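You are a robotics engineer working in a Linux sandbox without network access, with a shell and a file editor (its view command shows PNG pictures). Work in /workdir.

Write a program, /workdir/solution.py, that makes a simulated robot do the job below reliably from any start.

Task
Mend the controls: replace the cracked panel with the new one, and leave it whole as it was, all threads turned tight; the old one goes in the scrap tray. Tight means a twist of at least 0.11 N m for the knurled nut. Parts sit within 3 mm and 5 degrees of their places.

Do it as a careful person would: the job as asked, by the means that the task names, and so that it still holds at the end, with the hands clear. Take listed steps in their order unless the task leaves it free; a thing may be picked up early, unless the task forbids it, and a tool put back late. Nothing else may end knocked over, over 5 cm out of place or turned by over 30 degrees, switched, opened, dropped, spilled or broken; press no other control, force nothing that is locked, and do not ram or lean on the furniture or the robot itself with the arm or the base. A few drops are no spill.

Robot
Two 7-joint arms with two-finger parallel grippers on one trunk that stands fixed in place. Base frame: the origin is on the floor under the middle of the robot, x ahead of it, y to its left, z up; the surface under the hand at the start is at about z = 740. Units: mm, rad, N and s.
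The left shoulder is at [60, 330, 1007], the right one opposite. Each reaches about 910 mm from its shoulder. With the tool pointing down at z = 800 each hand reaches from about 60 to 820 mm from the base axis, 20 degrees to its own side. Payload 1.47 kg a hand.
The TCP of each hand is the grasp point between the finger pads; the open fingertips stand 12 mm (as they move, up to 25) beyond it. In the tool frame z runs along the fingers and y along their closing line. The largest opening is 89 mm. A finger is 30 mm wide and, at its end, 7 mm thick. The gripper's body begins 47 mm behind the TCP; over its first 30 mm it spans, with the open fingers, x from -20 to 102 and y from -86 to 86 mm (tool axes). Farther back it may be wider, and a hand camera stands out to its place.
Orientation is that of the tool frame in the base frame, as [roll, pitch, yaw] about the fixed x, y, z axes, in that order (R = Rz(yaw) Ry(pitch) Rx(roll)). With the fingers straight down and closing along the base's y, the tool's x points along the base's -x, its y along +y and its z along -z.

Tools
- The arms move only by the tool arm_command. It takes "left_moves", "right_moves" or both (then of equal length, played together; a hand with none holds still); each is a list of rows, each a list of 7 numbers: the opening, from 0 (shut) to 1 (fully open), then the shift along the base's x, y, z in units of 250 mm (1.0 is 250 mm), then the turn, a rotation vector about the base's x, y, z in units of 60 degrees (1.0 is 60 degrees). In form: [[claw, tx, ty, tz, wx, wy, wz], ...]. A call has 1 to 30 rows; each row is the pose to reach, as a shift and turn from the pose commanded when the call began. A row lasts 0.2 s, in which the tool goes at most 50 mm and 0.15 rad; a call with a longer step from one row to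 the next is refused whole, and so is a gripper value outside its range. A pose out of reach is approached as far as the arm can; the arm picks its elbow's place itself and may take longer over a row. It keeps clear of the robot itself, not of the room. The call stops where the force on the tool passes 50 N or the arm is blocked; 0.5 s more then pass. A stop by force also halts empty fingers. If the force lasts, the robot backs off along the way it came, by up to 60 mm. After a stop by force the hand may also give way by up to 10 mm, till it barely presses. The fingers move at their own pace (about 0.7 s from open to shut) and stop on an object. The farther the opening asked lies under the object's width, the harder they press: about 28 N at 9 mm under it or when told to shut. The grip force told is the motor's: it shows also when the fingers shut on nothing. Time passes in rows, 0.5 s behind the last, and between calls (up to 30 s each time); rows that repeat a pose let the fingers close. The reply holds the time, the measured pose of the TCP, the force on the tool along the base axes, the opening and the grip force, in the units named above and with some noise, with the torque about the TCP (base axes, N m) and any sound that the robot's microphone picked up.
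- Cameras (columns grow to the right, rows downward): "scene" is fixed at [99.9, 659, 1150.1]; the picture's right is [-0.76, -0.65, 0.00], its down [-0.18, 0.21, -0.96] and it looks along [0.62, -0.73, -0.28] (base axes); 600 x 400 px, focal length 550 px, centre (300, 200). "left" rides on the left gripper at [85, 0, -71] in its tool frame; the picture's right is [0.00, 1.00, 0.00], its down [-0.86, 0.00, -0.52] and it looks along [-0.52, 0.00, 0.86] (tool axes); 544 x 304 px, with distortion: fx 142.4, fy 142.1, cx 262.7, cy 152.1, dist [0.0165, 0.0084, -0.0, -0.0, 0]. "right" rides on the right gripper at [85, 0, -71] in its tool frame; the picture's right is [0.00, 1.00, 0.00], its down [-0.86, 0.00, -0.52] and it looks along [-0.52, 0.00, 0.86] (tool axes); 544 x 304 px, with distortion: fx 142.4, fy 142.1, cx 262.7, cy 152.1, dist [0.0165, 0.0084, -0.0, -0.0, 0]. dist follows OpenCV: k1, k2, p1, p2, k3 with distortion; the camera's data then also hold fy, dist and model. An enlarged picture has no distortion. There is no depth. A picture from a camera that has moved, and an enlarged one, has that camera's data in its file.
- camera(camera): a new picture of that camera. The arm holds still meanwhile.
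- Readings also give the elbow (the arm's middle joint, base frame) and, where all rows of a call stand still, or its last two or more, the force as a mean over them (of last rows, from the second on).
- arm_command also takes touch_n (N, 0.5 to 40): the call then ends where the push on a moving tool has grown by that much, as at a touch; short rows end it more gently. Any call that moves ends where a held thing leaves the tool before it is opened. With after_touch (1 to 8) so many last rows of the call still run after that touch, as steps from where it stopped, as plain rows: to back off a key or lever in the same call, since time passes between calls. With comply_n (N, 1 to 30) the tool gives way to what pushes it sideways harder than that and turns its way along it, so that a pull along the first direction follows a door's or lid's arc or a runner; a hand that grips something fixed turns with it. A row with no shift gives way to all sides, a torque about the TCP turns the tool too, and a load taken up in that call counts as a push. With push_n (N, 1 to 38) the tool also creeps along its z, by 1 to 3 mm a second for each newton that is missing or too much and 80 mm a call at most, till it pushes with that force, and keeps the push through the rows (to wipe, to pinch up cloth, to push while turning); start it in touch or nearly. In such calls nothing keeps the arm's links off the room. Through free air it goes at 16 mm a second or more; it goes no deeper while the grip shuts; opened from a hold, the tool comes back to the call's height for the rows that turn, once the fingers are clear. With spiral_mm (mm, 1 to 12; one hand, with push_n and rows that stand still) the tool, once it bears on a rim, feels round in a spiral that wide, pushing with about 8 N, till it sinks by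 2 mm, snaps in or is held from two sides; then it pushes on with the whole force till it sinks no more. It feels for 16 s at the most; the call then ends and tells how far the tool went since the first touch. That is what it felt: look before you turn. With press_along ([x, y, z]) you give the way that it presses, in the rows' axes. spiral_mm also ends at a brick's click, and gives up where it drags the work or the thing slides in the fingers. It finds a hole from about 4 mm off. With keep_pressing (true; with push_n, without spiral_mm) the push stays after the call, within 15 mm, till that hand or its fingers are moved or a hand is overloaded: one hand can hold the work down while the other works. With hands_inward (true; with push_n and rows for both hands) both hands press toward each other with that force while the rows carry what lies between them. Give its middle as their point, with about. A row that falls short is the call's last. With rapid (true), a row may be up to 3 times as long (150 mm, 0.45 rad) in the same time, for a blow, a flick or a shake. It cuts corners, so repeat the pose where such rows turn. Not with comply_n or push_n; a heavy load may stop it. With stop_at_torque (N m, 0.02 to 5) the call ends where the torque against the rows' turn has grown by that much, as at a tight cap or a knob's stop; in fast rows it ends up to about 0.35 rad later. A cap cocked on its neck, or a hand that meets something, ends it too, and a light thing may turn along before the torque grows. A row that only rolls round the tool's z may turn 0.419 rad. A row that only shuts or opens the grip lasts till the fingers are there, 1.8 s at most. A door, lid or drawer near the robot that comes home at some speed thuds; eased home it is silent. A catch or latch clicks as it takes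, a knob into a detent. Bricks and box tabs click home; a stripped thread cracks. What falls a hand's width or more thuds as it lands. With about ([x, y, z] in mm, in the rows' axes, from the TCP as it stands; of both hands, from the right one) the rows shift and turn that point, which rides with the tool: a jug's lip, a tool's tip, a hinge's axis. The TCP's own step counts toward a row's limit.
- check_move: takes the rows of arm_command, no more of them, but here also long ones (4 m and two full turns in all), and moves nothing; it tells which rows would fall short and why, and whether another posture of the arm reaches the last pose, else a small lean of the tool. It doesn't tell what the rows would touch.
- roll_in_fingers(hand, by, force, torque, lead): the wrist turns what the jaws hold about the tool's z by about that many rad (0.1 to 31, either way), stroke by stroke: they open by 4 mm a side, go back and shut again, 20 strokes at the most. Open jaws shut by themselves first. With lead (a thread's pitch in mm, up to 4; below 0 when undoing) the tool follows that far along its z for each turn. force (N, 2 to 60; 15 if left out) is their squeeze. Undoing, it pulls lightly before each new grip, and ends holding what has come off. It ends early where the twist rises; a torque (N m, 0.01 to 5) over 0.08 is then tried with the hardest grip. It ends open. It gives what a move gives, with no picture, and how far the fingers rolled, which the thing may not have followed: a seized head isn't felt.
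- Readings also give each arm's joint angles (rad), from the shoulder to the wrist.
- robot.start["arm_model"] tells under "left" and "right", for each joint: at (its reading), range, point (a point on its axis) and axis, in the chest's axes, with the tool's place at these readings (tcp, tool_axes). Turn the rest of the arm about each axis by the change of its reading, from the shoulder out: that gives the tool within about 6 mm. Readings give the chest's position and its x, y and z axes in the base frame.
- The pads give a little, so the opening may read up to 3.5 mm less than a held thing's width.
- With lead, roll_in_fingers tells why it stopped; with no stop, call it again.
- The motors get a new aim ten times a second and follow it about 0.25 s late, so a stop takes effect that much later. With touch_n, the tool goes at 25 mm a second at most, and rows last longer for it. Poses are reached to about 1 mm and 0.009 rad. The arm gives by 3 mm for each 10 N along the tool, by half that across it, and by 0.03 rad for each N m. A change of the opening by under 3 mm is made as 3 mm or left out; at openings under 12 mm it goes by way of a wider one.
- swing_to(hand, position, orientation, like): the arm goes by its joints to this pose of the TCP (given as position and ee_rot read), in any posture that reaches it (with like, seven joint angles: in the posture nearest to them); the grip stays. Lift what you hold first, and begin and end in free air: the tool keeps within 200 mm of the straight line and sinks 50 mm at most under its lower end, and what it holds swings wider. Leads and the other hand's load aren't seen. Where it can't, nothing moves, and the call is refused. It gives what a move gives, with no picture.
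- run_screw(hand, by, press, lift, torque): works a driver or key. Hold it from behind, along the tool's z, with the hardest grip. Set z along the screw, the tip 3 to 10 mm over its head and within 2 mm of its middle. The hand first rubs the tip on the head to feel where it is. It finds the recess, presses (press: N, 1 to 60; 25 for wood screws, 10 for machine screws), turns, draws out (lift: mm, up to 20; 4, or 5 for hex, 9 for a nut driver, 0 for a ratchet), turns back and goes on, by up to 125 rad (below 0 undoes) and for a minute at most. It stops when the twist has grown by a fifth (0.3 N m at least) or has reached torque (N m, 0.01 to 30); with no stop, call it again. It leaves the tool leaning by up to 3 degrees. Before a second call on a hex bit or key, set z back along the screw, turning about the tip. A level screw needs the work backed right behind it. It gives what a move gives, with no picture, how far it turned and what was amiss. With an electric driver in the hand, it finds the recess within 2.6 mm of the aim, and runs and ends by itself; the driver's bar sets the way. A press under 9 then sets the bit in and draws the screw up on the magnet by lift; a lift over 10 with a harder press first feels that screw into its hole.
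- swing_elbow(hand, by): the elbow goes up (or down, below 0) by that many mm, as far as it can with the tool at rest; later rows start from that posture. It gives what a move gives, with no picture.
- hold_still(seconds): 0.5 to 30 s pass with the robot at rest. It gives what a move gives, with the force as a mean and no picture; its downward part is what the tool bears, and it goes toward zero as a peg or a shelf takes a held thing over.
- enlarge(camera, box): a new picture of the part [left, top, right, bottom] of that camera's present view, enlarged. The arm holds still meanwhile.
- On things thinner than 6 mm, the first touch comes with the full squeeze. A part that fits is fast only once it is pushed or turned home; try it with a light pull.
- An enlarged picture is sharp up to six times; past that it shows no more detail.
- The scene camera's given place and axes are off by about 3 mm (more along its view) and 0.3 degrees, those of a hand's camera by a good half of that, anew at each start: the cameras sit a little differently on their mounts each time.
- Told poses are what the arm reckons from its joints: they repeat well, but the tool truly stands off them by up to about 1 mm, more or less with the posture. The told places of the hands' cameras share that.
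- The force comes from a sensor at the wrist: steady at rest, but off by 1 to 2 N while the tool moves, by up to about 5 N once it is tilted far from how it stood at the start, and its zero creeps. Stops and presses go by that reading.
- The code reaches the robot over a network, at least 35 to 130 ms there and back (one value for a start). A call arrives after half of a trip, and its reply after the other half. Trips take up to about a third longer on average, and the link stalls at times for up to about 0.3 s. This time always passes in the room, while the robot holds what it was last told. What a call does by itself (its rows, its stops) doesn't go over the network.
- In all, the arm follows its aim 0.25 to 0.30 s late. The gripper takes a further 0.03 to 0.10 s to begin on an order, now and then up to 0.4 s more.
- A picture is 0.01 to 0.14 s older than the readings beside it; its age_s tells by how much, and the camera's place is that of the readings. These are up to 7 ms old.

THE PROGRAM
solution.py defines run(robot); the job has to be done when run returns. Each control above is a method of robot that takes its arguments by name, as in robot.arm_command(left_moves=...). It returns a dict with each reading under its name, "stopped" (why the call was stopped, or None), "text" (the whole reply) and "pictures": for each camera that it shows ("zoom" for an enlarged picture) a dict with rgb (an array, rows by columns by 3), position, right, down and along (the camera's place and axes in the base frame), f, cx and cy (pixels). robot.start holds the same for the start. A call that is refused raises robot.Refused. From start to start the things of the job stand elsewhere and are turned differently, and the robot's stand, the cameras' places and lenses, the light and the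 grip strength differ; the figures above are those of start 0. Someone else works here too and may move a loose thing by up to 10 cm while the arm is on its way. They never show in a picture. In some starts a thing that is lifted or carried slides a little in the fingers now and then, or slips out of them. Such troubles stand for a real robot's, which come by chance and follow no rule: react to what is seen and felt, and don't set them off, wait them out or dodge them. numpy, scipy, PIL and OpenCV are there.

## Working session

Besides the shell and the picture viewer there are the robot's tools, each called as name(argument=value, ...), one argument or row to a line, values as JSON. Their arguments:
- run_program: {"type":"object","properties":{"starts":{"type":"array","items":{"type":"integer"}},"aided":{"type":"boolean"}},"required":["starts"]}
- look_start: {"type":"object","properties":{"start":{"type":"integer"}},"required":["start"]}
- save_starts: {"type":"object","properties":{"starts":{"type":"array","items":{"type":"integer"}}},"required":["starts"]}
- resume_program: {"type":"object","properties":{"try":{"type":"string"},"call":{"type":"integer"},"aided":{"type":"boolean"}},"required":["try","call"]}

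Start 0 reads:
clock: 0.0
left_position: [428.6, 174.7, 1079.7]
left_ee_rot: [3.141, 0.0, -3.14]
left_force: [0.0, 0.0, 0.0]
left_ft_torque: [0.0, 0.0, 0.0]
left_finger_gap: 88.8
left_grasp_force: 0.1
left_joint angles: [0.681, -0.274, -0.241, 1.993, -0.065, 1.417, -2.683]
left_elbow: [43.9, 359.0, 1303.0]
right_position: [430.8, -169.1, 1055.2]
right_ee_rot: [-3.141, 0.002, -3.14]
right_force: [0.0, 0.0, 0.0]
right_ft_torque: [0.0, 0.0, 0.0]
right_finger_gap: 88.8
right_grasp_force: 0.0
right_joint angles: [1.477, -0.442, -0.873, 2.042, -0.339, 1.403, -2.429]
right_elbow: [90.9, -428.0, 1286.0]
chest position: [-0.0, 0.0, 1007.1]
chest axes: [[1.0, 0.0004, 0.0], [-0.0004, 1.0, 0.0], [0.0, 0.0, 1.0]]
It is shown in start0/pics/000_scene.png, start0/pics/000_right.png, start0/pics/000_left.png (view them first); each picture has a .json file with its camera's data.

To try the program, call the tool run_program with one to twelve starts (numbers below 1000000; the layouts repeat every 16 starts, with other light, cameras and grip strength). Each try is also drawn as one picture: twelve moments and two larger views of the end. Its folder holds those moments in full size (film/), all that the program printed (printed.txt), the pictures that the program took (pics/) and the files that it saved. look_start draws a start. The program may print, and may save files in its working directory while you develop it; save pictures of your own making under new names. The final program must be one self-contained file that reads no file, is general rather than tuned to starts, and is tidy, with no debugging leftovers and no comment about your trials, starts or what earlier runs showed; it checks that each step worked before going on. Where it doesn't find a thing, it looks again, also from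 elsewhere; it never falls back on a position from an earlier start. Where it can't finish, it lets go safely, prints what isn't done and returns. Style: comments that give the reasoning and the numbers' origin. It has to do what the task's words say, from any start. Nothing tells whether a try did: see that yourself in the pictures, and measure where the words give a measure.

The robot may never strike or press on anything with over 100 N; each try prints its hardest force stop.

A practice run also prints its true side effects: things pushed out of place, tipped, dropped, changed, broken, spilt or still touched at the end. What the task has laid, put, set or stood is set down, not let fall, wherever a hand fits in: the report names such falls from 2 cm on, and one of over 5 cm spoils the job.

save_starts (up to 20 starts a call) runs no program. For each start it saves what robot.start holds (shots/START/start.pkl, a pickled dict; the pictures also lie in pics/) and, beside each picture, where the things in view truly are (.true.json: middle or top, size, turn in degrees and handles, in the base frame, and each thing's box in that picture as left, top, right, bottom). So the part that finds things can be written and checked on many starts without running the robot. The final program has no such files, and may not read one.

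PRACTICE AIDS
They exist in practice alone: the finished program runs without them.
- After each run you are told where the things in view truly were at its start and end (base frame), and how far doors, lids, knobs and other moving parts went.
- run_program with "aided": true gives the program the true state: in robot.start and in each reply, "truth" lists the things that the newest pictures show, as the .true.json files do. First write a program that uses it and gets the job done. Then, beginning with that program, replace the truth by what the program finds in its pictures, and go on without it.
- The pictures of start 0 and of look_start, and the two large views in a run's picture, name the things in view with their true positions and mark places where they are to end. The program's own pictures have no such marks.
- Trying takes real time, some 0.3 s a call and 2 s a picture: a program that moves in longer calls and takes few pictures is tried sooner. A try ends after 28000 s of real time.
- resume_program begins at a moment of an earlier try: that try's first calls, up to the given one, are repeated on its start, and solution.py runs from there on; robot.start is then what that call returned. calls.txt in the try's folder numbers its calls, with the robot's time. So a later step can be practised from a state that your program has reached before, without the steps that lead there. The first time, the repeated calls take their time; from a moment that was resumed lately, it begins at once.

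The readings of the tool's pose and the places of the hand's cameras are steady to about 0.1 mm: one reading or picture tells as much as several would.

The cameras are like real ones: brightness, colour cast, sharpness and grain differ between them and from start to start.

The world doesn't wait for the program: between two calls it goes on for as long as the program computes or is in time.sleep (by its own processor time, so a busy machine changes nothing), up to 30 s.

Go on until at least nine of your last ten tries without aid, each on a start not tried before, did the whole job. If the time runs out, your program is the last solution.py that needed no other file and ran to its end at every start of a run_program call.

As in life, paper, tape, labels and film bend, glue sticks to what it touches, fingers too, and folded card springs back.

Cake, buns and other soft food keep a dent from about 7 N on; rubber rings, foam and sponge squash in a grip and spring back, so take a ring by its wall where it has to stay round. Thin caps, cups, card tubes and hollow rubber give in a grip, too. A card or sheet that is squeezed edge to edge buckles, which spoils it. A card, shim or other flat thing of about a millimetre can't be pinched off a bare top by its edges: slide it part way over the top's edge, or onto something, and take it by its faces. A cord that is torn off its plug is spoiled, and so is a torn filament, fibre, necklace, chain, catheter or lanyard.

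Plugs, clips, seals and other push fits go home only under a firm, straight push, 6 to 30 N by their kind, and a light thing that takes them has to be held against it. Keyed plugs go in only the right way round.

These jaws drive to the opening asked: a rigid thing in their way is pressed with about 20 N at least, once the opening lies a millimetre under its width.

```bash
cd /workdir; ls -laR . | head -50; cat start0/pics/*.json; nproc; free -g; python3 -V
```

```text
.:
total 16
drwxr-xr-x  4 agent agent 4096 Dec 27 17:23 .
drwxr-xr-x 22 root  root  4096 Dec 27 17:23 ..
drwxr-xr-x  2 agent agent 4096 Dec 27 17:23 pics
drwxr-xr-x  3 agent agent 4096 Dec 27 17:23 start0

./pics:
total 8
drwxr-xr-x 2 agent agent 4096 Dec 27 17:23 .
drwxr-xr-x 4 agent agent 4096 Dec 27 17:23 ..

./start0:
total 12
drwxr-xr-x 3 agent agent 4096 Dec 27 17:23 .
drwxr-xr-x 4 agent agent 4096 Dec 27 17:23 ..
drwxr-xr-x 2 agent agent 4096 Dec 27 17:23 pics

./start0/pics:
total 824
drwxr-xr-x 2 agent agent   4096 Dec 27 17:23 .
drwxr-xr-x 3 agent agent   4096 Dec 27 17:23 ..
-rw-r--r-- 1 agent agent    264 Jan  1  1970 000_left.json
-rw-r--r-- 1 agent agent 248662 Jan  1  1970 000_left.png
-rw-r--r-- 1 agent agent    265 Jan  1  1970 000_right.json
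-rw-r--r-- 1 agent agent 198973 Jan  1  1970 000_right.png
-rw-r--r-- 1 agent agent    195 Jan  1  1970 000_scene.json
-rw-r--r-- 1 agent agent 372077 Jan  1  1970 000_scene.png
{"position": [344.2, 174.8, 1150.1], "right": [-0.0013, 1.0, 0.0001], "down": [0.8557, 0.001, 0.5175], "along": [0.5175, 0.0008, -0.8557], "f": 142.4, "cx": 262.7, "cy": 152.1, "fy": 142.1, "dist": [0.0165, 0.0084, -0.0, -0.0, 0], "model": "radial", "age_s": 0.12}{"position": [345.0, -167.7, 1125.1], "right": [-0.0012, 1.0, 0.0003], "down": [0.855, 0.0009, 0.5187], "along": [0.5187, 0.0009, -0.855], "f": 142.4, "cx": 262.7, "cy": 152.1, "fy": 142.1, "dist": [0.0165, 0.0084, -0.0, -0.0, 0], "model": "radial", "age_s": 0.109}{"position": [99.9, 659.0, 1150.1], "right": [-0.7612, -0.6485, 0.0], "down": [-0.1783, 0.2093, -0.9615], "along": [0.6235, -0.7319, -0.275], "f": 549.5, "cx": 300.0, "cy": 200.0, "age_s": 0.114}2
               total        used        free      shared  buff/cache   available
Mem:               3           0           3           0           0           3
Swap:              0           0           0
Python 3.13.15
```

View /workdir/start0/pics/000_scene.png

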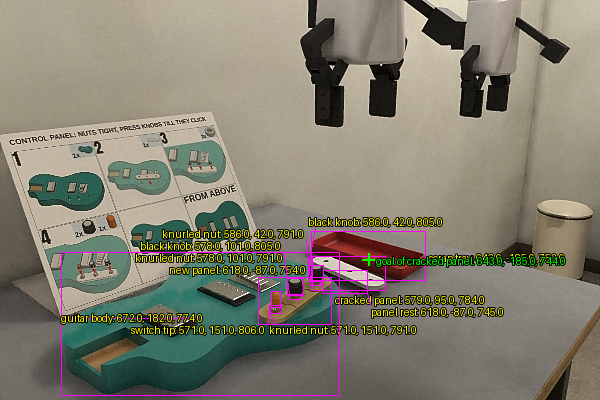

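View /workdir/start0/pics/000_right.png

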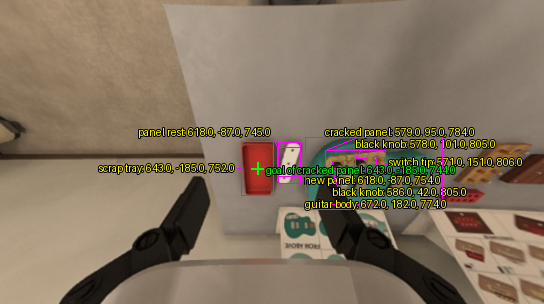

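View /workdir/start0/pics/000_left.png

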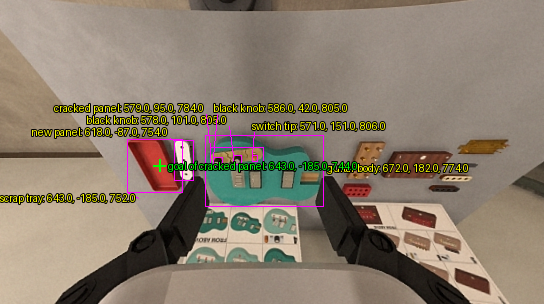

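save_starts(
  starts=[0,1,2,3,4,5,6,7,8,9,10,11,12,13,14,15],
)

```text
shots/0: start.pkl, pics/000_scene.true.json, pics/000_right.true.json, pics/000_left.true.json
shots/1: start.pkl, pics/000_scene.true.json, pics/000_right.true.json, pics/000_left.true.json
shots/2: start.pkl, pics/000_scene.true.json, pics/000_right.true.json, pics/000_left.true.json
shots/3: start.pkl, pics/000_scene.true.json, pics/000_right.true.json, pics/000_left.true.json
shots/4: start.pkl, pics/000_scene.true.json, pics/000_right.true.json, pics/000_left.true.json
shots/5: start.pkl, pics/000_scene.true.json, pics/000_right.true.json, pics/000_left.true.json
shots/6: start.pkl, pics/000_scene.true.json, pics/000_right.true.json, pics/000_left.true.json
shots/7: start.pkl, pics/000_scene.true.json, pics/000_right.true.json, pics/000_left.true.json
shots/8: start.pkl, pics/000_scene.true.json, pics/000_right.true.json, pics/000_left.true.json
shots/9: start.pkl, pics/000_scene.true.json, pics/000_right.true.json, pics/000_left.true.json
shots/10: start.pkl, pics/000_scene.true.json, pics/000_right.true.json, pics/000_left.true.json
shots/11: start.pkl, pics/000_scene.true.json, pics/000_right.true.json, pics/000_left.true.json
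shots/12: start.pkl, pics/000_scene.true.json, pics/000_right.true.json, pics/000_left.true.json
shots/13: start.pkl, pics/000_scene.true.json, pics/000_right.true.json, pics/000_left.true.json
shots/14: start.pkl, pics/000_scene.true.json, pics/000_right.true.json, pics/000_left.true.json
shots/15: start.pkl, pics/000_scene.true.json, pics/000_right.true.json, pics/000_left.true.json
```

```bash
cd /workdir; ls shots/0 shots/0/pics; cat shots/0/pics/000_scene.true.json; echo; cat shots/0/pics/000_left.true.json; python3 -c "
import pickle
d=pickle.load(open('shots/0/start.pkl','rb'))
for k,v in d.items():
    if k=='pictures':
        for c,p in v.items(): print(c,{a:(b if a!='rgb' else b.shape) for a,b in p.items()})
    else: print(k,v)
"
```

```text
shots/0:
pics
start.pkl

shots/0/pics:
000_left.json
000_left.png
000_left.true.json
000_right.json
000_right.png
000_right.true.json
000_scene.json
000_scene.png
000_scene.true.json
{"time_s": 0.0, "things": [{"name": "new panel", "centre": [618.0, -87.0, 754.0], "size": [160.0, 42.0, 8.0], "yaw": -9.0, "tilt": 0, "foot_top_z": [750.0, 758.0], "box": [312, 256, 385, 290]}, {"name": "knurled nut", "centre": [571.0, 151.0, 791.0], "size": [17.0, 17.0, 6.0], "yaw": -90.0, "tilt": 0, "foot_top_z": [788.0, 794.0], "box": [269, 305, 281, 313]}, {"name": "switch tip", "centre": [571.0, 151.0, 806.0], "size": [12.0, 12.0, 21.0], "yaw": -90.0, "tilt": 0, "foot_top_z": [796.0, 817.0], "box": [271, 291, 280, 307]}, {"name": "knurled nut", "centre": [578.0, 101.0, 791.0], "size": [17.0, 17.0, 6.0], "yaw": -90.0, "tilt": 0, "foot_top_z": [788.0, 794.0], "box": [289, 294, 301, 299]}, {"name": "black knob", "centre": [578.0, 101.0, 805.0], "size": [23.0, 23.0, 18.0], "yaw": -90.0, "tilt": 0, "foot_top_z": [796.0, 814.0], "box": [287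, 278, 303, 295]}, {"name": "knurled nut", "centre": [586.0, 42.0, 791.0], "size": [17.0, 17.0, 6.0], "yaw": -90.0, "tilt": 0, "foot_top_z": [788.0, 794.0], "box": [310, 280, 321, 285]}, {"name": "black knob", "centre": [586.0, 42.0, 805.0], "size": [23.0, 23.0, 18.0], "yaw": -90.0, "tilt": 0, "foot_top_z": [796.0, 814.0], "box": [308, 265, 323, 281]}, {"name": "cracked panel", "centre": [579.0, 95.0, 784.0], "size": [160.0, 42.0, 8.0], "yaw": -82.0, "tilt": 0, "foot_top_z": [780.0, 788.0], "box": [258, 277, 331, 324]}, {"name": "scrap tray", "top": [643.0, -185.0, 744.0], "size": [89.0, 204.0], "yaw": -90.0}, {"name": "panel rest", "centre": [618.0, -87.0, 745.0], "size": [110.0, 50.0, 10.0], "yaw": -9.0, "tilt": 0, "foot_top_z": [740.0, 750.0], "box": [323, 270, 367, 293]}, {"name": "scrap tray", "centre": [643.0, -185.0, 752.0], "size": [95.0, 210.0, 25.0], "yaw": -90.0, "tilt": 0, "foot_top_z": [740.0, 765.0], "box": [311, 231, 425, 280]}, {"name": "guitar body", "centre": [672.0, 182.0, 774.0], "size": [393.0, 282.0, 68.0], "yaw": -90.0, "tilt": 0, "foot_top_z": [740.0, 808.0], "box": [61, 252, 339, 395]}]}
{"time_s": 0.0, "things": [{"name": "new panel", "centre": [618.0, -87.0, 754.0], "size": [160.0, 42.0, 8.0], "yaw": -9.0, "tilt": 0, "foot_top_z": [750.0, 758.0], "box": [174, 140, 193, 180]}, {"name": "knurled nut", "centre": [571.0, 151.0, 791.0], "size": [17.0, 17.0, 6.0], "yaw": -90.0, "tilt": 0, "foot_top_z": [788.0, 794.0]}, {"name": "switch tip", "centre": [571.0, 151.0, 806.0], "size": [12.0, 12.0, 21.0], "yaw": -90.0, "tilt": 0, "foot_top_z": [796.0, 817.0], "box": [252, 155, 257, 161]}, {"name": "knurled nut", "centre": [578.0, 101.0, 791.0], "size": [17.0, 17.0, 6.0], "yaw": -90.0, "tilt": 0, "foot_top_z": [788.0, 794.0]}, {"name": "black knob", "centre":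 [578.0, 101.0, 805.0], "size": [23.0, 23.0, 18.0], "yaw": -90.0, "tilt": 0, "foot_top_z": [796.0, 814.0], "box": [233, 155, 241, 164]}, {"name": "knurled nut", "centre": [586.0, 42.0, 791.0], "size": [17.0, 17.0, 6.0], "yaw": -90.0, "tilt": 0, "foot_top_z": [788.0, 794.0]}, {"name": "black knob", "centre": [586.0, 42.0, 805.0], "size": [23.0, 23.0, 18.0], "yaw": -90.0, "tilt": 0, "foot_top_z": [796.0, 814.0], "box": [213, 157, 222, 166]}, {"name": "cracked panel", "centre": [579.0, 95.0, 784.0], "size": [160.0, 42.0, 8.0], "yaw": -82.0, "tilt": 0, "foot_top_z": [780.0, 788.0], "box": [210, 147, 263, 164]}, {"name": "scrap tray", "top": [643.0, -185.0, 744.0], "size": [89.0, 204.0], "yaw": -90.0}, {"name": "panel rest", "centre": [618.0, -87.0, 745.0], "size": [110.0, 50.0, 10.0], "yaw": -9.0, "tilt": 0, "foot_top_z": [740.0, 750.0]}, {"name": "scrap tray", "centre": [643.0, -185.0, 752.0], "size": [95.0, 210.0, 25.0], "yaw": -90.0, "tilt": 0, "foot_top_z": [740.0, 765.0], "box": [127, 139, 182, 192]}, {"name": "guitar body", "centre": [672.0, 182.0, 774.0], "size": [393.0, 282.0, 68.0], "yaw": -90.0, "tilt": 0, "foot_top_z": [740.0, 808.0], "box": [205, 135, 323, 206]}]}stopped None
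text clock: 0.0
left_position: [428.6, 174.7, 1079.7]
left_ee_rot: [3.141, 0.0, -3.14]
left_force: [0.0, 0.0, 0.0]
left_ft_torque: [0.0, 0.0, 0.0]
left_finger_gap: 88.8
left_grasp_force: 0.1
left_joint angles: [0.681, -0.274, -0.241, 1.993, -0.065, 1.417, -2.683]
left_elbow: [43.9, 359.0, 1303.0]
right_position: [430.8, -169.1, 1055.2]
right_ee_rot: [-3.141, 0.002, -3.14]
right_force: [0.0, 0.0, 0.0]
right_ft_torque: [0.0, 0.0, 0.0]
right_finger_gap: 88.8
right_grasp_force: 0.0
right_joint angles: [1.477, -0.442, -0.873, 2.042, -0.339, 1.403, -2.429]
right_elbow: [90.9, -428.0, 1286.0]
chest position: [-0.0, 0.0, 1007.1]
chest axes: [[1.0, 0.0004, 0.0], [-0.0004, 1.0, 0.0], [0.0, 0.0, 1.0]]
clock 0.0
left_position [428.6, 174.7, 1079.7]
left_ee_rot [3.141, 0.0, -3.14]
left_force [0.0, 0.0, 0.0]
left_ft_torque [0.0, 0.0, 0.0]
left_finger_gap 88.8
left_grasp_force 0.1
left_joint angles [0.681, -0.274, -0.241, 1.993, -0.065, 1.417, -2.683]
left_elbow [43.9, 359.0, 1303.0]
right_position [430.8, -169.1, 1055.2]
right_ee_rot [-3.141, 0.002, -3.14]
right_force [0.0, 0.0, 0.0]
right_ft_torque [0.0, 0.0, 0.0]
right_finger_gap 88.8
right_grasp_force 0.0
right_joint angles [1.477, -0.442, -0.873, 2.042, -0.339, 1.403, -2.429]
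right_elbow [90.9, -428.0, 1286.0]
chest position [-0.0, 0.0, 1007.1]
chest axes [[1.0, 0.0004, 0.0], [-0.0004, 1.0, 0.0], [0.0, 0.0, 1.0]]
scene {'position': array([  99.9,  659. , 1150.1]), 'right': array([-0.7612, -0.6485,  0.    ]), 'down': array([-0.1783,  0.2093, -0.9615]), 'along': array([ 0.6235, -0.7319, -0.275 ]), 'f': 549.5, 'cx': 300.0, 'cy': 200.0, 'age_s': 0.114, 'rgb': (400, 600, 3)}
right {'position': array([ 345. , -167.7, 1125.1]), 'right': array([-1.2e-03,  1.0e+00,  3.0e-04]), 'down': array([0.855 , 0.0009, 0.5187]), 'along': array([ 0.5187,  0.0009, -0.855 ]), 'f': 142.4, 'cx': 262.7, 'cy': 152.1, 'fy': 142.1, 'dist': array([ 0.0165,  0.0084, -0.    , -0.    ,  0.    ]), 'model': 'radial', 'age_s': 0.109, 'rgb': (304, 544, 3)}
left {'position': array([ 344.2,  174.8, 1150.1]), 'right': array([-1.3e-03,  1.0e+00,  1.0e-04]), 'down': array([0.8557, 0.001 , 0.5175]), 'along': array([ 5.175e-01,  8.000e-04, -8.557e-01]), 'f': 142.4, 'cx': 262.7, 'cy': 152.1, 'fy': 142.1, 'dist': array([ 0.0165,  0.0084, -0.    , -0.    ,  0.    ]), 'model': 'radial', 'age_s': 0.12, 'rgb': (304, 544, 3)}
arm_model {'left': {'at': [0.68103, -0.27489, -0.2412, 1.99264, -0.06528, 1.41686, -2.68187], 'range': [[-3.05433, 3.05433], [-2.02458, 2.05949], [-3.05433, 3.05433], [-0.05236, 3.15905], [-3.05433, 3.05433], [-1.65806, 3.10669], [-3.05433, 3.05433]], 'point': [[60.0, 330.0, 0.0], [60.0, 330.0, 0.0], [-1.8, 380.1, 282.0], [44.2, 358.9, 295.8], [360.6, 208.4, 319.6], [360.6, 208.4, 319.6], [428.7, 174.7, 222.6]], 'axis': [[0.0, 0.0, -1.0], [0.6296, 0.7769, 0.0], [0.2108, -0.1709, -0.9625], [0.4328, 0.8992, -0.0648], [-0.886, 0.4375, 0.1537], [0.4427, 0.8967, -0.0004], [0.0005, 0.0002, 1.0]], 'slides': [False, False, False, False, False, False, False], 'tcp': [428.6, 174.7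, 72.8], 'tool_axes': [[-1.0, -0.001, 0.0005], [-0.001, 1.0, -0.0002], [-0.0005, -0.0002, -1.0]]}, 'right': {'at': [1.47602, -0.44122, -0.87197, 2.04151, -0.33877, 1.40377, -2.43002], 'range': [[-3.05433, 3.05433], [-2.02458, 2.05949], [-3.05433, 3.05433], [-0.05236, 3.15905], [-3.05433, 3.05433], [-1.65806, 3.10669], [-3.05433, 3.05433]], 'point': [[60.0, -330.0, 0.0], [60.0, -330.0, 0.0], [48.2, -454.6, 264.9], [91.1, -428.0, 279.4], [372.7, -218.8, 294.9], [372.7, -218.8, 294.9], [430.4, -169.2, 198.0]], 'axis': [[0.0, 0.0, 1.0], [-0.9955, 0.0947, 0.0], [-0.0404, -0.4252, 0.9042], [-0.5749, 0.75, 0.327], [0.7467, 0.6444, -0.1651], [-0.6535, 0.757, -0.0009], [0.0015, 0.0001, -1.0]], 'slides': [False, False, False, False, False, False, False], 'tcp': [430.6, -169.2, 48.2], 'tool_axes': [[-1.0, -0.0006, -0.0015], [-0.0006, 1.0, 0.0001], [0.0015, 0.0001, -1.0]]}}
```

```bash
cd /workdir; mkdir -p tmp; python3 -c "
import json,pickle
from PIL import Image
import numpy as np
for s in range(16):
    d=pickle.load(open(f'shots/{s}/start.pkl','rb'))
    T={}
    for c in ['scene','left','right']:
        for t in json.load(open(f'shots/{s}/pics/000_{c}.true.json'))['things']:
            if 'centre' in t: T[(t['name'],tuple(t['centre']))]=t
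    print('---',s,d['left_position'],d['right_position'],d['pictures']['scene']['position'])
    for k,t in sorted(T.items()): print('   ',t['name'],t['centre'],t['size'],t['yaw'])
for c,(w,h) in dict(scene=(600,400),left=(544,304),right=(544,304)).items():
  for part in range(2):
    im=Image.new('RGB',(w*3,h*3))
    for i in range(8):
        s=part*8+i
        d=pickle.load(open(f'shots/{s}/start.pkl','rb'))
        im.paste(Image.fromarray(d['pictures'][c]['rgb']),((i%3)*w,(i//3)*h))
    im.save(f'tmp/m_{c}{part}.png')
"
```

```text
--- 0 [428.6, 174.7, 1079.7] [430.8, -169.1, 1055.2] [  99.9  659.  1150.1]
    black knob [578.0, 101.0, 805.0] [23.0, 23.0, 18.0] -90.0
    black knob [586.0, 42.0, 805.0] [23.0, 23.0, 18.0] -90.0
    cracked panel [579.0, 95.0, 784.0] [160.0, 42.0, 8.0] -82.0
    guitar body [672.0, 182.0, 774.0] [393.0, 282.0, 68.0] -90.0
    knurled nut [571.0, 151.0, 791.0] [17.0, 17.0, 6.0] -90.0
    knurled nut [578.0, 101.0, 791.0] [17.0, 17.0, 6.0] -90.0
    knurled nut [586.0, 42.0, 791.0] [17.0, 17.0, 6.0] -90.0
    new panel [618.0, -87.0, 754.0] [160.0, 42.0, 8.0] -9.0
    panel rest [618.0, -87.0, 745.0] [110.0, 50.0, 10.0] -9.0
    scrap tray [643.0, -185.0, 752.0] [95.0, 210.0, 25.0] -90.0
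    switch tip [571.0, 151.0, 806.0] [12.0, 12.0, 21.0] -90.0
--- 1 [407.9, 218.9, 1092.9] [375.1, -112.8, 1098.3] [  74.9  613.5 1139.4]
    black knob [578.0, 101.0, 805.0] [23.0, 23.0, 18.0] -90.0
    black knob [587.0, 42.0, 805.0] [23.0, 23.0, 18.0] -90.0
    cracked panel [579.0, 95.0, 784.0] [160.0, 42.0, 8.0] -82.0
    guitar body [672.0, 181.0, 774.0] [393.0, 282.0, 68.0] -90.0
    knurled nut [571.0, 150.0, 791.0] [17.0, 17.0, 6.0] -90.0
    knurled nut [578.0, 101.0, 791.0] [17.0, 17.0, 6.0] -90.0
    knurled nut [587.0, 42.0, 791.0] [17.0, 17.0, 6.0] -90.0
    new panel [590.0, -62.0, 754.0] [160.0, 42.0, 8.0] -1.0
    panel rest [590.0, -62.0, 745.0] [110.0, 50.0, 10.0] -1.0
    scrap tray [643.0, -185.0, 752.0] [95.0, 210.0, 25.0] -90.0
    switch tip [571.0, 150.0, 806.0] [12.0, 12.0, 21.0] -90.0
--- 2 [372.0, 122.3, 1091.7] [417.2, -200.7, 1036.1] [ 195.6  710.8 1063.5]
    black knob [528.0, 51.0, 805.0] [23.0, 23.0, 18.0] -90.0
    black knob [537.0, -8.0, 805.0] [23.0, 23.0, 18.0] -90.0
    cracked panel [529.0, 45.0, 784.0] [160.0, 42.0, 8.0] -82.0
    guitar body [622.0, 132.0, 774.0] [393.0, 282.0, 68.0] -90.0
    knurled nut [521.0, 101.0, 791.0] [17.0, 17.0, 6.0] -90.0
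    knurled nut [528.0, 51.0, 791.0] [17.0, 17.0, 6.0] -90.0
    knurled nut [537.0, -8.0, 791.0] [17.0, 17.0, 6.0] -90.0
    new panel [542.0, -113.0, 754.0] [160.0, 42.0, 8.0] -4.0
    panel rest [542.0, -113.0, 745.0] [110.0, 50.0, 10.0] -4.0
    scrap tray [593.0, -235.0, 752.0] [95.0, 210.0, 25.0] -90.0
    switch tip [521.0, 101.0, 806.0] [12.0, 12.0, 21.0] -90.0
--- 3 [390.9, 246.9, 1049.9] [382.0, -86.6, 1089.8] [ 240.4 -658.1 1169. ]
    black knob [578.0, 151.0, 805.0] [23.0, 23.0, 18.0] -90.0
    black knob [587.0, 92.0, 805.0] [23.0, 23.0, 18.0] -90.0
    cracked panel [579.0, 145.0, 784.0] [160.0, 42.0, 8.0] -82.0
    guitar body [672.0, 231.0, 774.0] [393.0, 282.0, 68.0] -90.0
    knurled nut [571.0, 200.0, 791.0] [17.0, 17.0, 6.0] -90.0
    knurled nut [578.0, 151.0, 791.0] [17.0, 17.0, 6.0] -90.0
    knurled nut [587.0, 92.0, 791.0] [17.0, 17.0, 6.0] -90.0
    new panel [579.0, -22.0, 754.0] [160.0, 42.0, 8.0] 4.0
    panel rest [579.0, -22.0, 745.0] [110.0, 50.0, 10.0] 4.0
    scrap tray [643.0, -135.0, 752.0] [95.0, 210.0, 25.0] -90.0
    switch tip [571.0, 200.0, 806.0] [12.0, 12.0, 21.0] -90.0
--- 4 [381.6, 260.6, 1077.2] [447.4, -117.7, 997.5] [ 218.4 -641.2 1155.9]
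    black knob [628.0, 151.0, 805.0] [23.0, 23.0, 18.0] -90.0
    black knob [637.0, 92.0, 805.0] [23.0, 23.0, 18.0] -90.0
    cracked panel [629.0, 145.0, 784.0] [160.0, 42.0, 8.0] -82.0
    knurled nut [621.0, 200.0, 791.0] [17.0, 17.0, 6.0] -90.0
    knurled nut [628.0, 151.0, 791.0] [17.0, 17.0, 6.0] -90.0
    knurled nut [637.0, 92.0, 791.0] [17.0, 17.0, 6.0] -90.0
    new panel [604.0, -27.0, 754.0] [160.0, 42.0, 8.0] -13.0
    panel rest [604.0, -27.0, 745.0] [110.0, 50.0, 10.0] -13.0
    scrap tray [693.0, -135.0, 752.0] [95.0, 210.0, 25.0] -90.0
    switch tip [621.0, 200.0, 806.0] [12.0, 12.0, 21.0] -90.0
--- 5 [415.3, 205.0, 1051.8] [435.0, -158.7, 1000.9] [ 512.7  822.8 1240.1]
    black knob [628.0, 151.0, 805.0] [23.0, 23.0, 18.0] -90.0
    black knob [636.0, 92.0, 805.0] [23.0, 23.0, 18.0] -90.0
    cracked panel [629.0, 145.0, 784.0] [160.0, 42.0, 8.0] -82.0
    guitar body [722.0, 232.0, 774.0] [393.0, 282.0, 68.0] -90.0
    knurled nut [621.0, 201.0, 791.0] [17.0, 17.0, 6.0] -90.0
    knurled nut [628.0, 151.0, 791.0] [17.0, 17.0, 6.0] -90.0
    knurled nut [636.0, 92.0, 791.0] [17.0, 17.0, 6.0] -90.0
    new panel [720.0, -21.0, 754.0] [160.0, 42.0, 8.0] -11.0
    scrap tray [693.0, -135.0, 752.0] [95.0, 210.0, 25.0] -90.0
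    switch tip [621.0, 201.0, 806.0] [12.0, 12.0, 21.0] -90.0
--- 6 [384.1, 258.4, 1066.9] [385.4, -65.5, 1087.4] [ 165.7  852.8 1074.9]
    black knob [528.0, 201.0, 805.0] [23.0, 23.0, 18.0] -90.0
    black knob [537.0, 142.0, 805.0] [23.0, 23.0, 18.0] -90.0
    cracked panel [529.0, 195.0, 784.0] [160.0, 42.0, 8.0] -82.0
    guitar body [622.0, 281.0, 774.0] [393.0, 282.0, 68.0] -90.0
    knurled nut [521.0, 250.0, 791.0] [17.0, 17.0, 6.0] -90.0
    knurled nut [528.0, 201.0, 791.0] [17.0, 17.0, 6.0] -90.0
    knurled nut [537.0, 142.0, 791.0] [17.0, 17.0, 6.0] -90.0
    new panel [487.0, 31.0, 754.0] [160.0, 42.0, 8.0] 12.0
    panel rest [487.0, 31.0, 745.0] [110.0, 50.0, 10.0] 12.0
    scrap tray [593.0, -85.0, 752.0] [95.0, 210.0, 25.0] -90.0
    switch tip [521.0, 250.0, 806.0] [12.0, 12.0, 21.0] -90.0
--- 7 [400.3, 232.4, 1075.0] [425.9, -181.7, 1079.1] [ 150.1 -648.4 1192.3]
    black knob [578.0, 101.0, 805.0] [23.0, 23.0, 18.0] -90.0
    black knob [586.0, 42.0, 805.0] [23.0, 23.0, 18.0] -90.0
    cracked panel [579.0, 95.0, 784.0] [160.0, 42.0, 8.0] -82.0
    gold pole piece [569.0, 502.0, 759.0] [10.0, 10.0, 22.0] -90.0
    guitar body [672.0, 182.0, 774.0] [393.0, 282.0, 68.0] -90.0
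    knurled nut [571.0, 151.0, 791.0] [17.0, 17.0, 6.0] -90.0
    knurled nut [586.0, 42.0, 791.0] [17.0, 17.0, 6.0] -90.0
    new panel [644.0, -91.0, 754.0] [160.0, 42.0, 8.0] 2.0
    panel rest [644.0, -91.0, 745.0] [110.0, 50.0, 10.0] 2.0
    scrap tray [643.0, -185.0, 752.0] [95.0, 210.0, 25.0] -90.0
    switch tip [571.0, 151.0, 806.0] [12.0, 12.0, 21.0] -90.0
--- 8 [353.4, 167.9, 1100.0] [596.6, -290.9, 1007.9] [ 190.1  642.2 1145.6]
    black knob [578.0, 51.0, 805.0] [23.0, 23.0, 18.0] -90.0
    black knob [587.0, -8.0, 805.0] [23.0, 23.0, 18.0] -90.0
    cracked panel [579.0, 45.0, 784.0] [160.0, 42.0, 8.0] -82.0
    knurled nut [571.0, 101.0, 791.0] [17.0, 17.0, 6.0] -90.0
    knurled nut [578.0, 51.0, 791.0] [17.0, 17.0, 6.0] -90.0
    knurled nut [587.0, -8.0, 791.0] [17.0, 17.0, 6.0] -90.0
    new panel [655.0, -119.0, 754.0] [160.0, 42.0, 8.0] 6.0
    panel rest [655.0, -119.0, 745.0] [110.0, 50.0, 10.0] 6.0
    scrap tray [643.0, -235.0, 752.0] [95.0, 210.0, 25.0] -90.0
    switch tip [571.0, 101.0, 806.0] [12.0, 12.0, 21.0] -90.0
--- 9 [422.0, 190.8, 1026.2] [423.6, -187.9, 1020.7] [ 350.9  794.4 1144.8]
    black knob [578.0, 101.0, 805.0] [23.0, 23.0, 18.0] -90.0
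    black knob [586.0, 42.0, 805.0] [23.0, 23.0, 18.0] -90.0
    cracked panel [579.0, 95.0, 784.0] [160.0, 42.0, 8.0] -82.0
    gold pole piece [569.0, 502.0, 759.0] [10.0, 10.0, 22.0] -90.0
    gold pole piece [605.0, 502.0, 759.0] [10.0, 10.0, 22.0] -90.0
    guitar body [672.0, 182.0, 774.0] [393.0, 282.0, 68.0] -90.0
    knurled nut [571.0, 151.0, 791.0] [17.0, 17.0, 6.0] -90.0
    knurled nut [578.0, 101.0, 791.0] [17.0, 17.0, 6.0] -90.0
    new panel [696.0, -80.0, 754.0] [160.0, 42.0, 8.0] 13.0
    scrap tray [643.0, -185.0, 752.0] [95.0, 210.0, 25.0] -90.0
    switch tip [571.0, 151.0, 806.0] [12.0, 12.0, 21.0] -90.0
--- 10 [454.3, 222.6, 1025.6] [429.1, -173.1, 1007.1] [   3.8 -598.4 1126.2]
    black knob [528.0, 101.0, 805.0] [23.0, 23.0, 18.0] -90.0
    black knob [536.0, 42.0, 805.0] [23.0, 23.0, 18.0] -90.0
    cracked panel [529.0, 95.0, 784.0] [160.0, 42.0, 8.0] -82.0
    gold pole piece [519.0, 502.0, 759.0] [10.0, 10.0, 22.0] -90.0
    gold pole piece [555.0, 502.0, 759.0] [10.0, 10.0, 22.0] -90.0
    gold pole piece [591.0, 502.0, 759.0] [10.0, 10.0, 22.0] -90.0
    guitar body [622.0, 182.0, 774.0] [393.0, 282.0, 68.0] -90.0
    knurled nut [521.0, 151.0, 791.0] [17.0, 17.0, 6.0] -90.0
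    knurled nut [528.0, 101.0, 791.0] [17.0, 17.0, 6.0] -90.0
    knurled nut [536.0, 42.0, 791.0] [17.0, 17.0, 6.0] -90.0
    new panel [605.0, -66.0, 754.0] [160.0, 42.0, 8.0] 0.0
    panel rest [605.0, -66.0, 745.0] [110.0, 50.0, 10.0] 0.0
    scrap tray [593.0, -185.0, 752.0] [95.0, 210.0, 25.0] -90.0
    silver pole piece [519.0, 538.0, 759.0] [10.0, 10.0, 22.0] -90.0
    switch tip [521.0, 151.0, 806.0] [12.0, 12.0, 21.0] -90.0
--- 11 [431.8, 167.4, 1045.2] [436.4, -154.9, 991.6] [ 354.7  750.7 1204.9]
    black knob [578.0, 101.0, 805.0] [23.0, 23.0, 18.0] -90.0
    black knob [586.0, 42.0, 805.0] [23.0, 23.0, 18.0] -90.0
    cracked panel [579.0, 95.0, 784.0] [160.0, 42.0, 8.0] -82.0
    guitar body [672.0, 182.0, 774.0] [393.0, 282.0, 68.0] -90.0
    knurled nut [571.0, 151.0, 791.0] [17.0, 17.0, 6.0] -90.0
    knurled nut [578.0, 101.0, 791.0] [17.0, 17.0, 6.0] -90.0
    knurled nut [586.0, 42.0, 791.0] [17.0, 17.0, 6.0] -90.0
    new panel [677.0, -82.0, 754.0] [160.0, 42.0, 8.0] 0.0
    scrap tray [643.0, -185.0, 752.0] [95.0, 210.0, 25.0] -90.0
    switch tip [571.0, 151.0, 806.0] [12.0, 12.0, 21.0] -90.0
--- 12 [433.1, 163.4, 1001.0] [517.5, -216.4, 995.9] [ 282.9  760.7 1196.5]
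    black knob [578.0, 51.0, 805.0] [23.0, 23.0, 18.0] -90.0
    black knob [587.0, -8.0, 805.0] [23.0, 23.0, 18.0] -90.0
    cracked panel [579.0, 45.0, 784.0] [160.0, 42.0, 8.0] -82.0
    gold pole piece [569.0, 452.0, 759.0] [10.0, 10.0, 22.0] -90.0
    gold pole piece [605.0, 452.0, 759.0] [10.0, 10.0, 22.0] -90.0
    gold pole piece [641.0, 452.0, 759.0] [10.0, 10.0, 22.0] -90.0
    guitar body [672.0, 132.0, 774.0] [393.0, 282.0, 68.0] -90.0
    knurled nut [571.0, 101.0, 791.0] [17.0, 17.0, 6.0] -90.0
    knurled nut [578.0, 51.0, 791.0] [17.0, 17.0, 6.0] -90.0
    knurled nut [587.0, -8.0, 791.0] [17.0, 17.0, 6.0] -90.0
    new panel [628.0, -125.0, 754.0] [160.0, 42.0, 8.0] -13.0
    panel rest [628.0, -125.0, 745.0] [110.0, 50.0, 10.0] -13.0
    scrap tray [643.0, -235.0, 752.0] [95.0, 210.0, 25.0] -90.0
    silver pole piece [569.0, 488.0, 759.0] [10.0, 10.0, 22.0] -90.0
    switch tip [571.0, 101.0, 806.0] [12.0, 12.0, 21.0] -90.0
--- 13 [409.0, 216.4, 1067.1] [501.9, -105.1, 991.9] [ 197.   740.6 1130.9]
    black knob [628.0, 151.0, 805.0] [23.0, 23.0, 18.0] -90.0
    black knob [636.0, 92.0, 805.0] [23.0, 23.0, 18.0] -90.0
    cracked panel [629.0, 145.0, 784.0] [160.0, 42.0, 8.0] -82.0
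    guitar body [722.0, 232.0, 774.0] [393.0, 282.0, 68.0] -90.0
    knurled nut [621.0, 201.0, 791.0] [17.0, 17.0, 6.0] -90.0
    knurled nut [628.0, 151.0, 791.0] [17.0, 17.0, 6.0] -90.0
    knurled nut [636.0, 92.0, 791.0] [17.0, 17.0, 6.0] -90.0
    new panel [692.0, -24.0, 754.0] [160.0, 42.0, 8.0] -11.0
    panel rest [692.0, -24.0, 745.0] [110.0, 50.0, 10.0] -11.0
    scrap tray [693.0, -135.0, 752.0] [95.0, 210.0, 25.0] -90.0
    switch tip [621.0, 201.0, 806.0] [12.0, 12.0, 21.0] -90.0
--- 14 [437.3, 223.7, 999.9] [444.0, -131.6, 1056.5] [  88.4  728.7 1049. ]
    black knob [528.0, 101.0, 805.0] [23.0, 23.0, 18.0] -90.0
    black knob [537.0, 42.0, 805.0] [23.0, 23.0, 18.0] -90.0
    cracked panel [529.0, 95.0, 784.0] [160.0, 42.0, 8.0] -82.0
    gold pole piece [519.0, 502.0, 759.0] [10.0, 10.0, 22.0] -90.0
    gold pole piece [555.0, 502.0, 759.0] [10.0, 10.0, 22.0] -90.0
    gold pole piece [591.0, 502.0, 759.0] [10.0, 10.0, 22.0] -90.0
    guitar body [622.0, 181.0, 774.0] [393.0, 282.0, 68.0] -90.0
    knurled nut [521.0, 150.0, 791.0] [17.0, 17.0, 6.0] -90.0
    knurled nut [528.0, 101.0, 791.0] [17.0, 17.0, 6.0] -90.0
    knurled nut [537.0, 42.0, 791.0] [17.0, 17.0, 6.0] -90.0
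    new panel [551.0, -67.0, 754.0] [160.0, 42.0, 8.0] -7.0
    panel rest [551.0, -67.0, 745.0] [110.0, 50.0, 10.0] -7.0
    scrap tray [593.0, -185.0, 752.0] [95.0, 210.0, 25.0] -90.0
    silver pole piece [519.0, 538.0, 759.0] [10.0, 10.0, 22.0] -90.0
    switch tip [521.0, 150.0, 806.0] [12.0, 12.0, 21.0] -90.0
--- 15 [440.3, 142.2, 1027.3] [433.5, -160.5, 1033.2] [ 264.6 -795.5 1079.6]
    black knob [528.0, 51.0, 805.0] [23.0, 23.0, 18.0] -90.0
    black knob [537.0, -8.0, 805.0] [23.0, 23.0, 18.0] -90.0
    cracked panel [529.0, 45.0, 784.0] [160.0, 42.0, 8.0] -82.0
    gold pole piece [519.0, 452.0, 759.0] [10.0, 10.0, 22.0] -90.0
    gold pole piece [555.0, 452.0, 759.0] [10.0, 10.0, 22.0] -90.0
    gold pole piece [591.0, 452.0, 759.0] [10.0, 10.0, 22.0] -90.0
    guitar body [622.0, 132.0, 774.0] [393.0, 282.0, 68.0] -90.0
    knurled nut [521.0, 101.0, 791.0] [17.0, 17.0, 6.0] -90.0
    knurled nut [528.0, 51.0, 791.0] [17.0, 17.0, 6.0] -90.0
    knurled nut [537.0, -8.0, 791.0] [17.0, 17.0, 6.0] -90.0
    new panel [524.0, -140.0, 754.0] [160.0, 42.0, 8.0] 5.0
    panel rest [524.0, -140.0, 745.0] [110.0, 50.0, 10.0] 5.0
    scrap tray [593.0, -235.0, 752.0] [95.0, 210.0, 25.0] -90.0
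    silver pole piece [519.0, 488.0, 759.0] [10.0, 10.0, 22.0] -90.0
    switch tip [521.0, 101.0, 806.0] [12.0, 12.0, 21.0] -90.0
```

View /workdir/tmp/m_scene0.png

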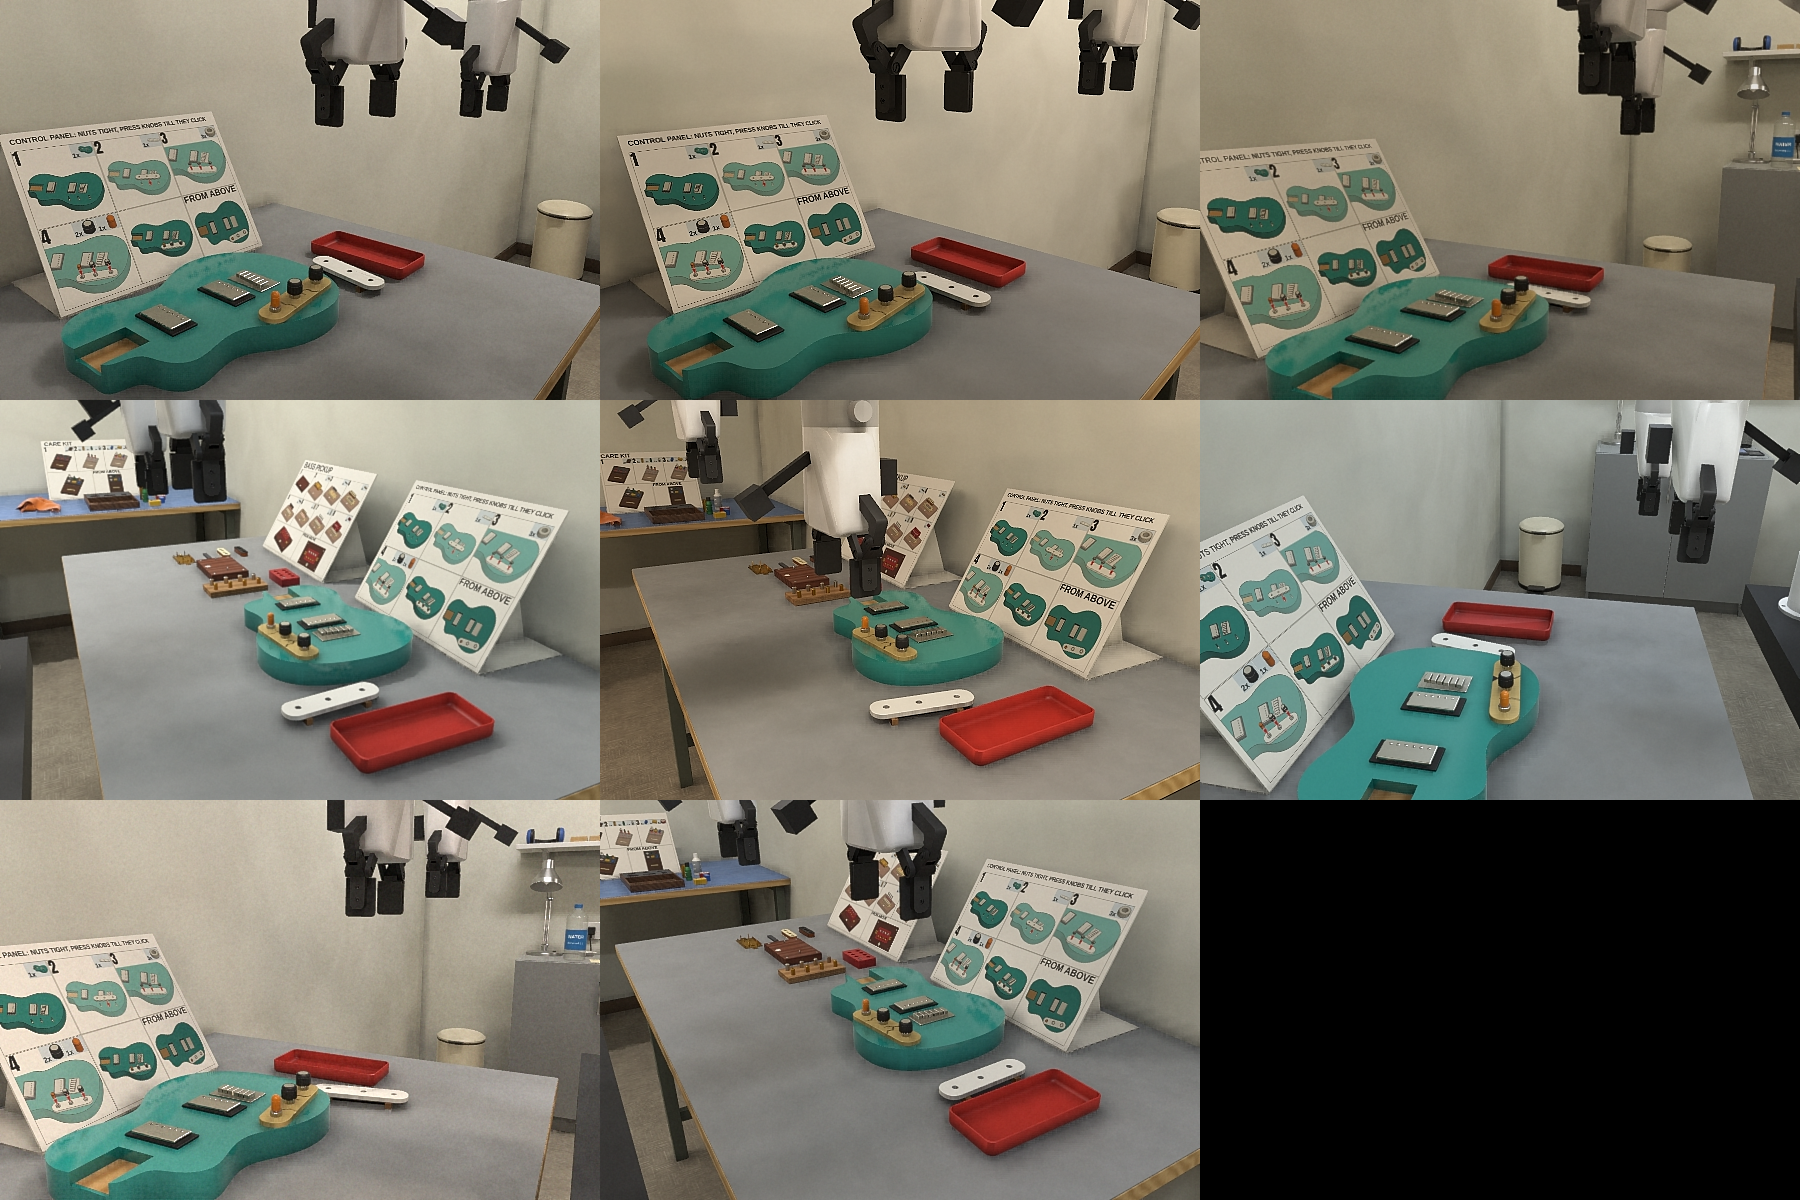

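View /workdir/tmp/m_scene1.png

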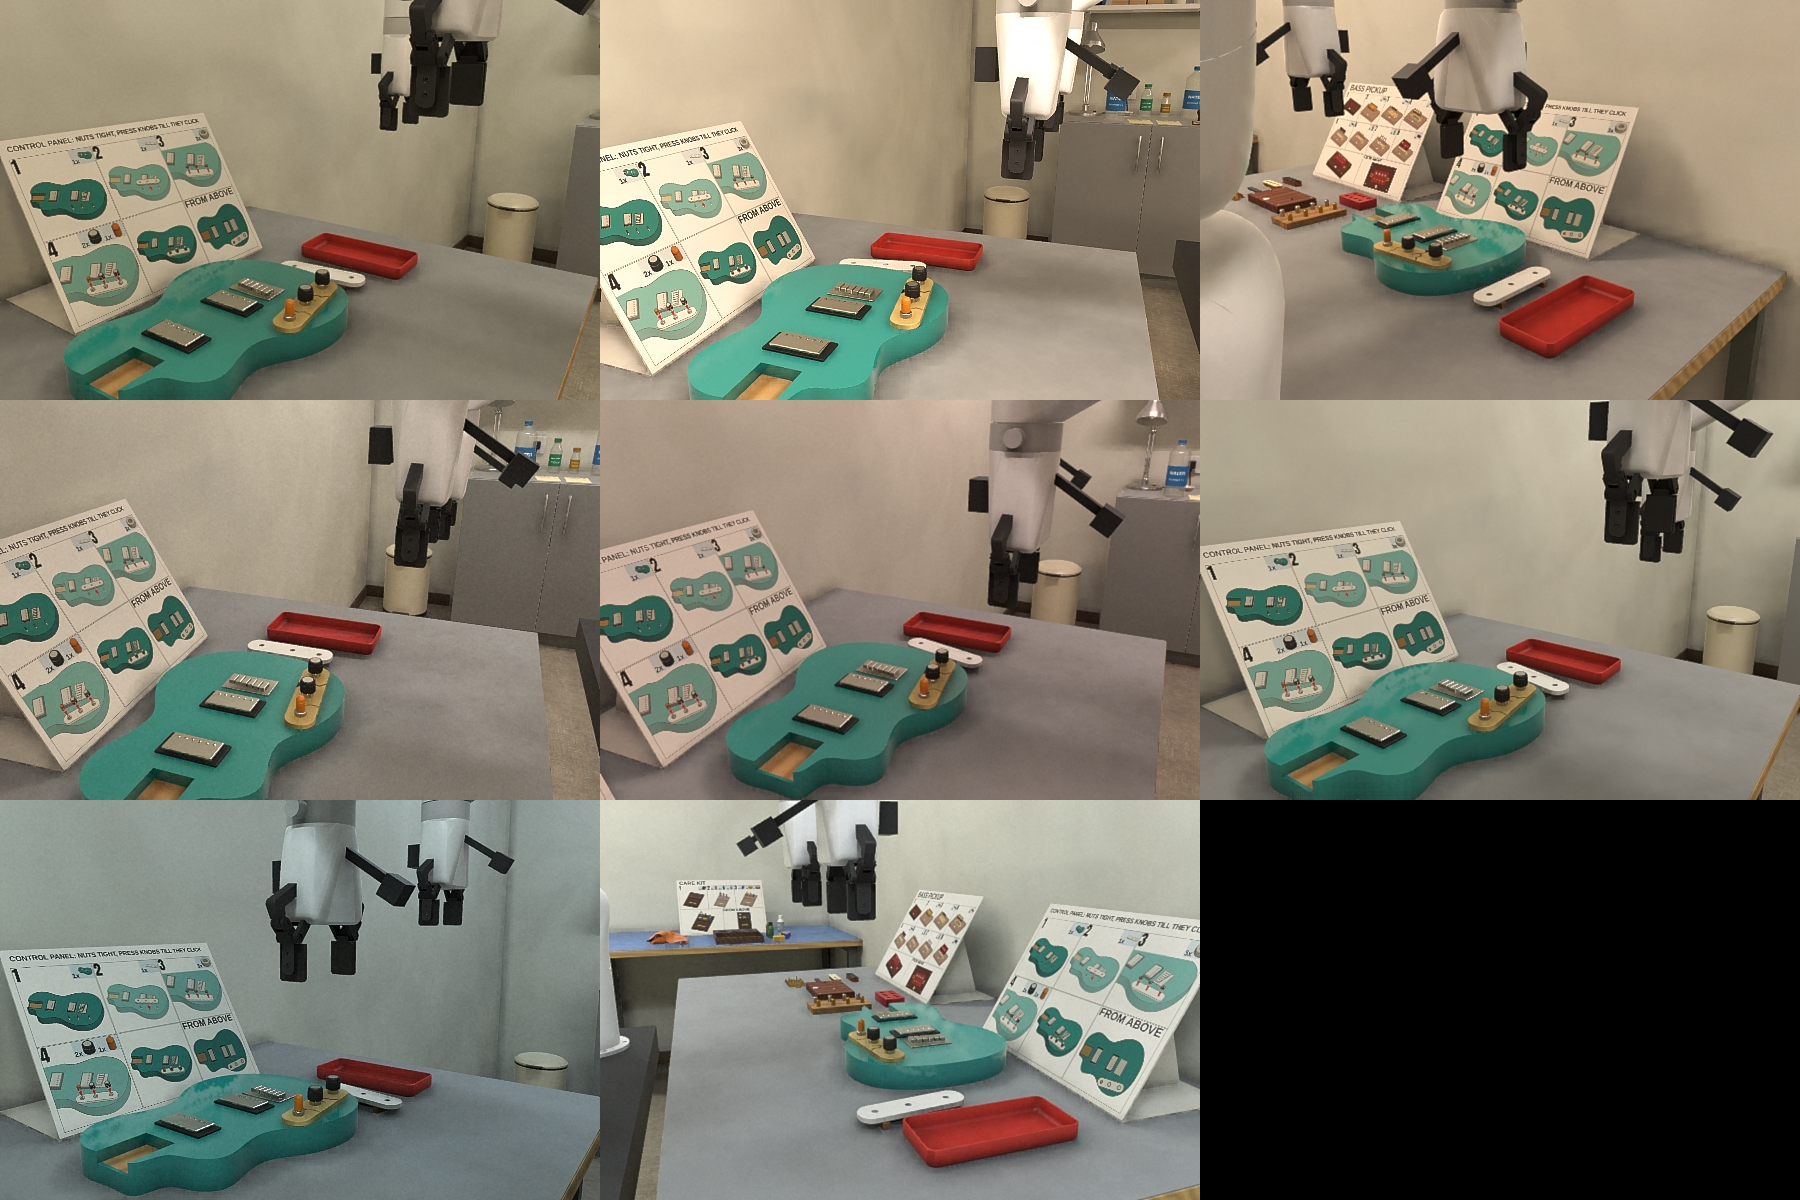

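```bash
cd /workdir; cat > solution.py <<'EOF'
import numpy as np
from scipy.spatial.transform import Rotation as Rot
def run(robot):
    print([m for m in dir(robot) if not m.startswith('_')])
    r=robot.enlarge(camera='scene',box=[0,110,140,230]); print(r['text']); print({k:(v if k!='rgb' else v.shape) for k,v in r['pictures']['zoom'].items()})
    robot.enlarge(camera='scene',box=[100,110,240,210])
    robot.enlarge(camera='scene',box=[30,205,170,315])
    robot.enlarge(camera='scene',box=[120,185,270,285])
    robot.enlarge(camera='scene',box=[245,250,355,330])
    d=np.array([560-428.6,101-174.7,900-1079.7])
    rows=[[1.0,*(d*(i+1)/8/250),0,0,0] for i in range(8)]
    r=robot.arm_command(left_moves=rows); print(r['text']); print(r.keys(), r['pictures'].keys())
    r=robot.camera(camera='left'); print(r['text'])
    r=robot.enlarge(camera='left',box=[160,60,360,200]); print({k:(v if k!='rgb' else v.shape) for k,v in r['pictures']['zoom'].items()})
    r=robot.enlarge(camera='left',box=[218,100,308,160]); print({k:(v if k!='rgb' else v.shape) for k,v in r['pictures']['zoom'].items()})
    print(r.get('truth'))
EOF
```

```text
(no output)
```

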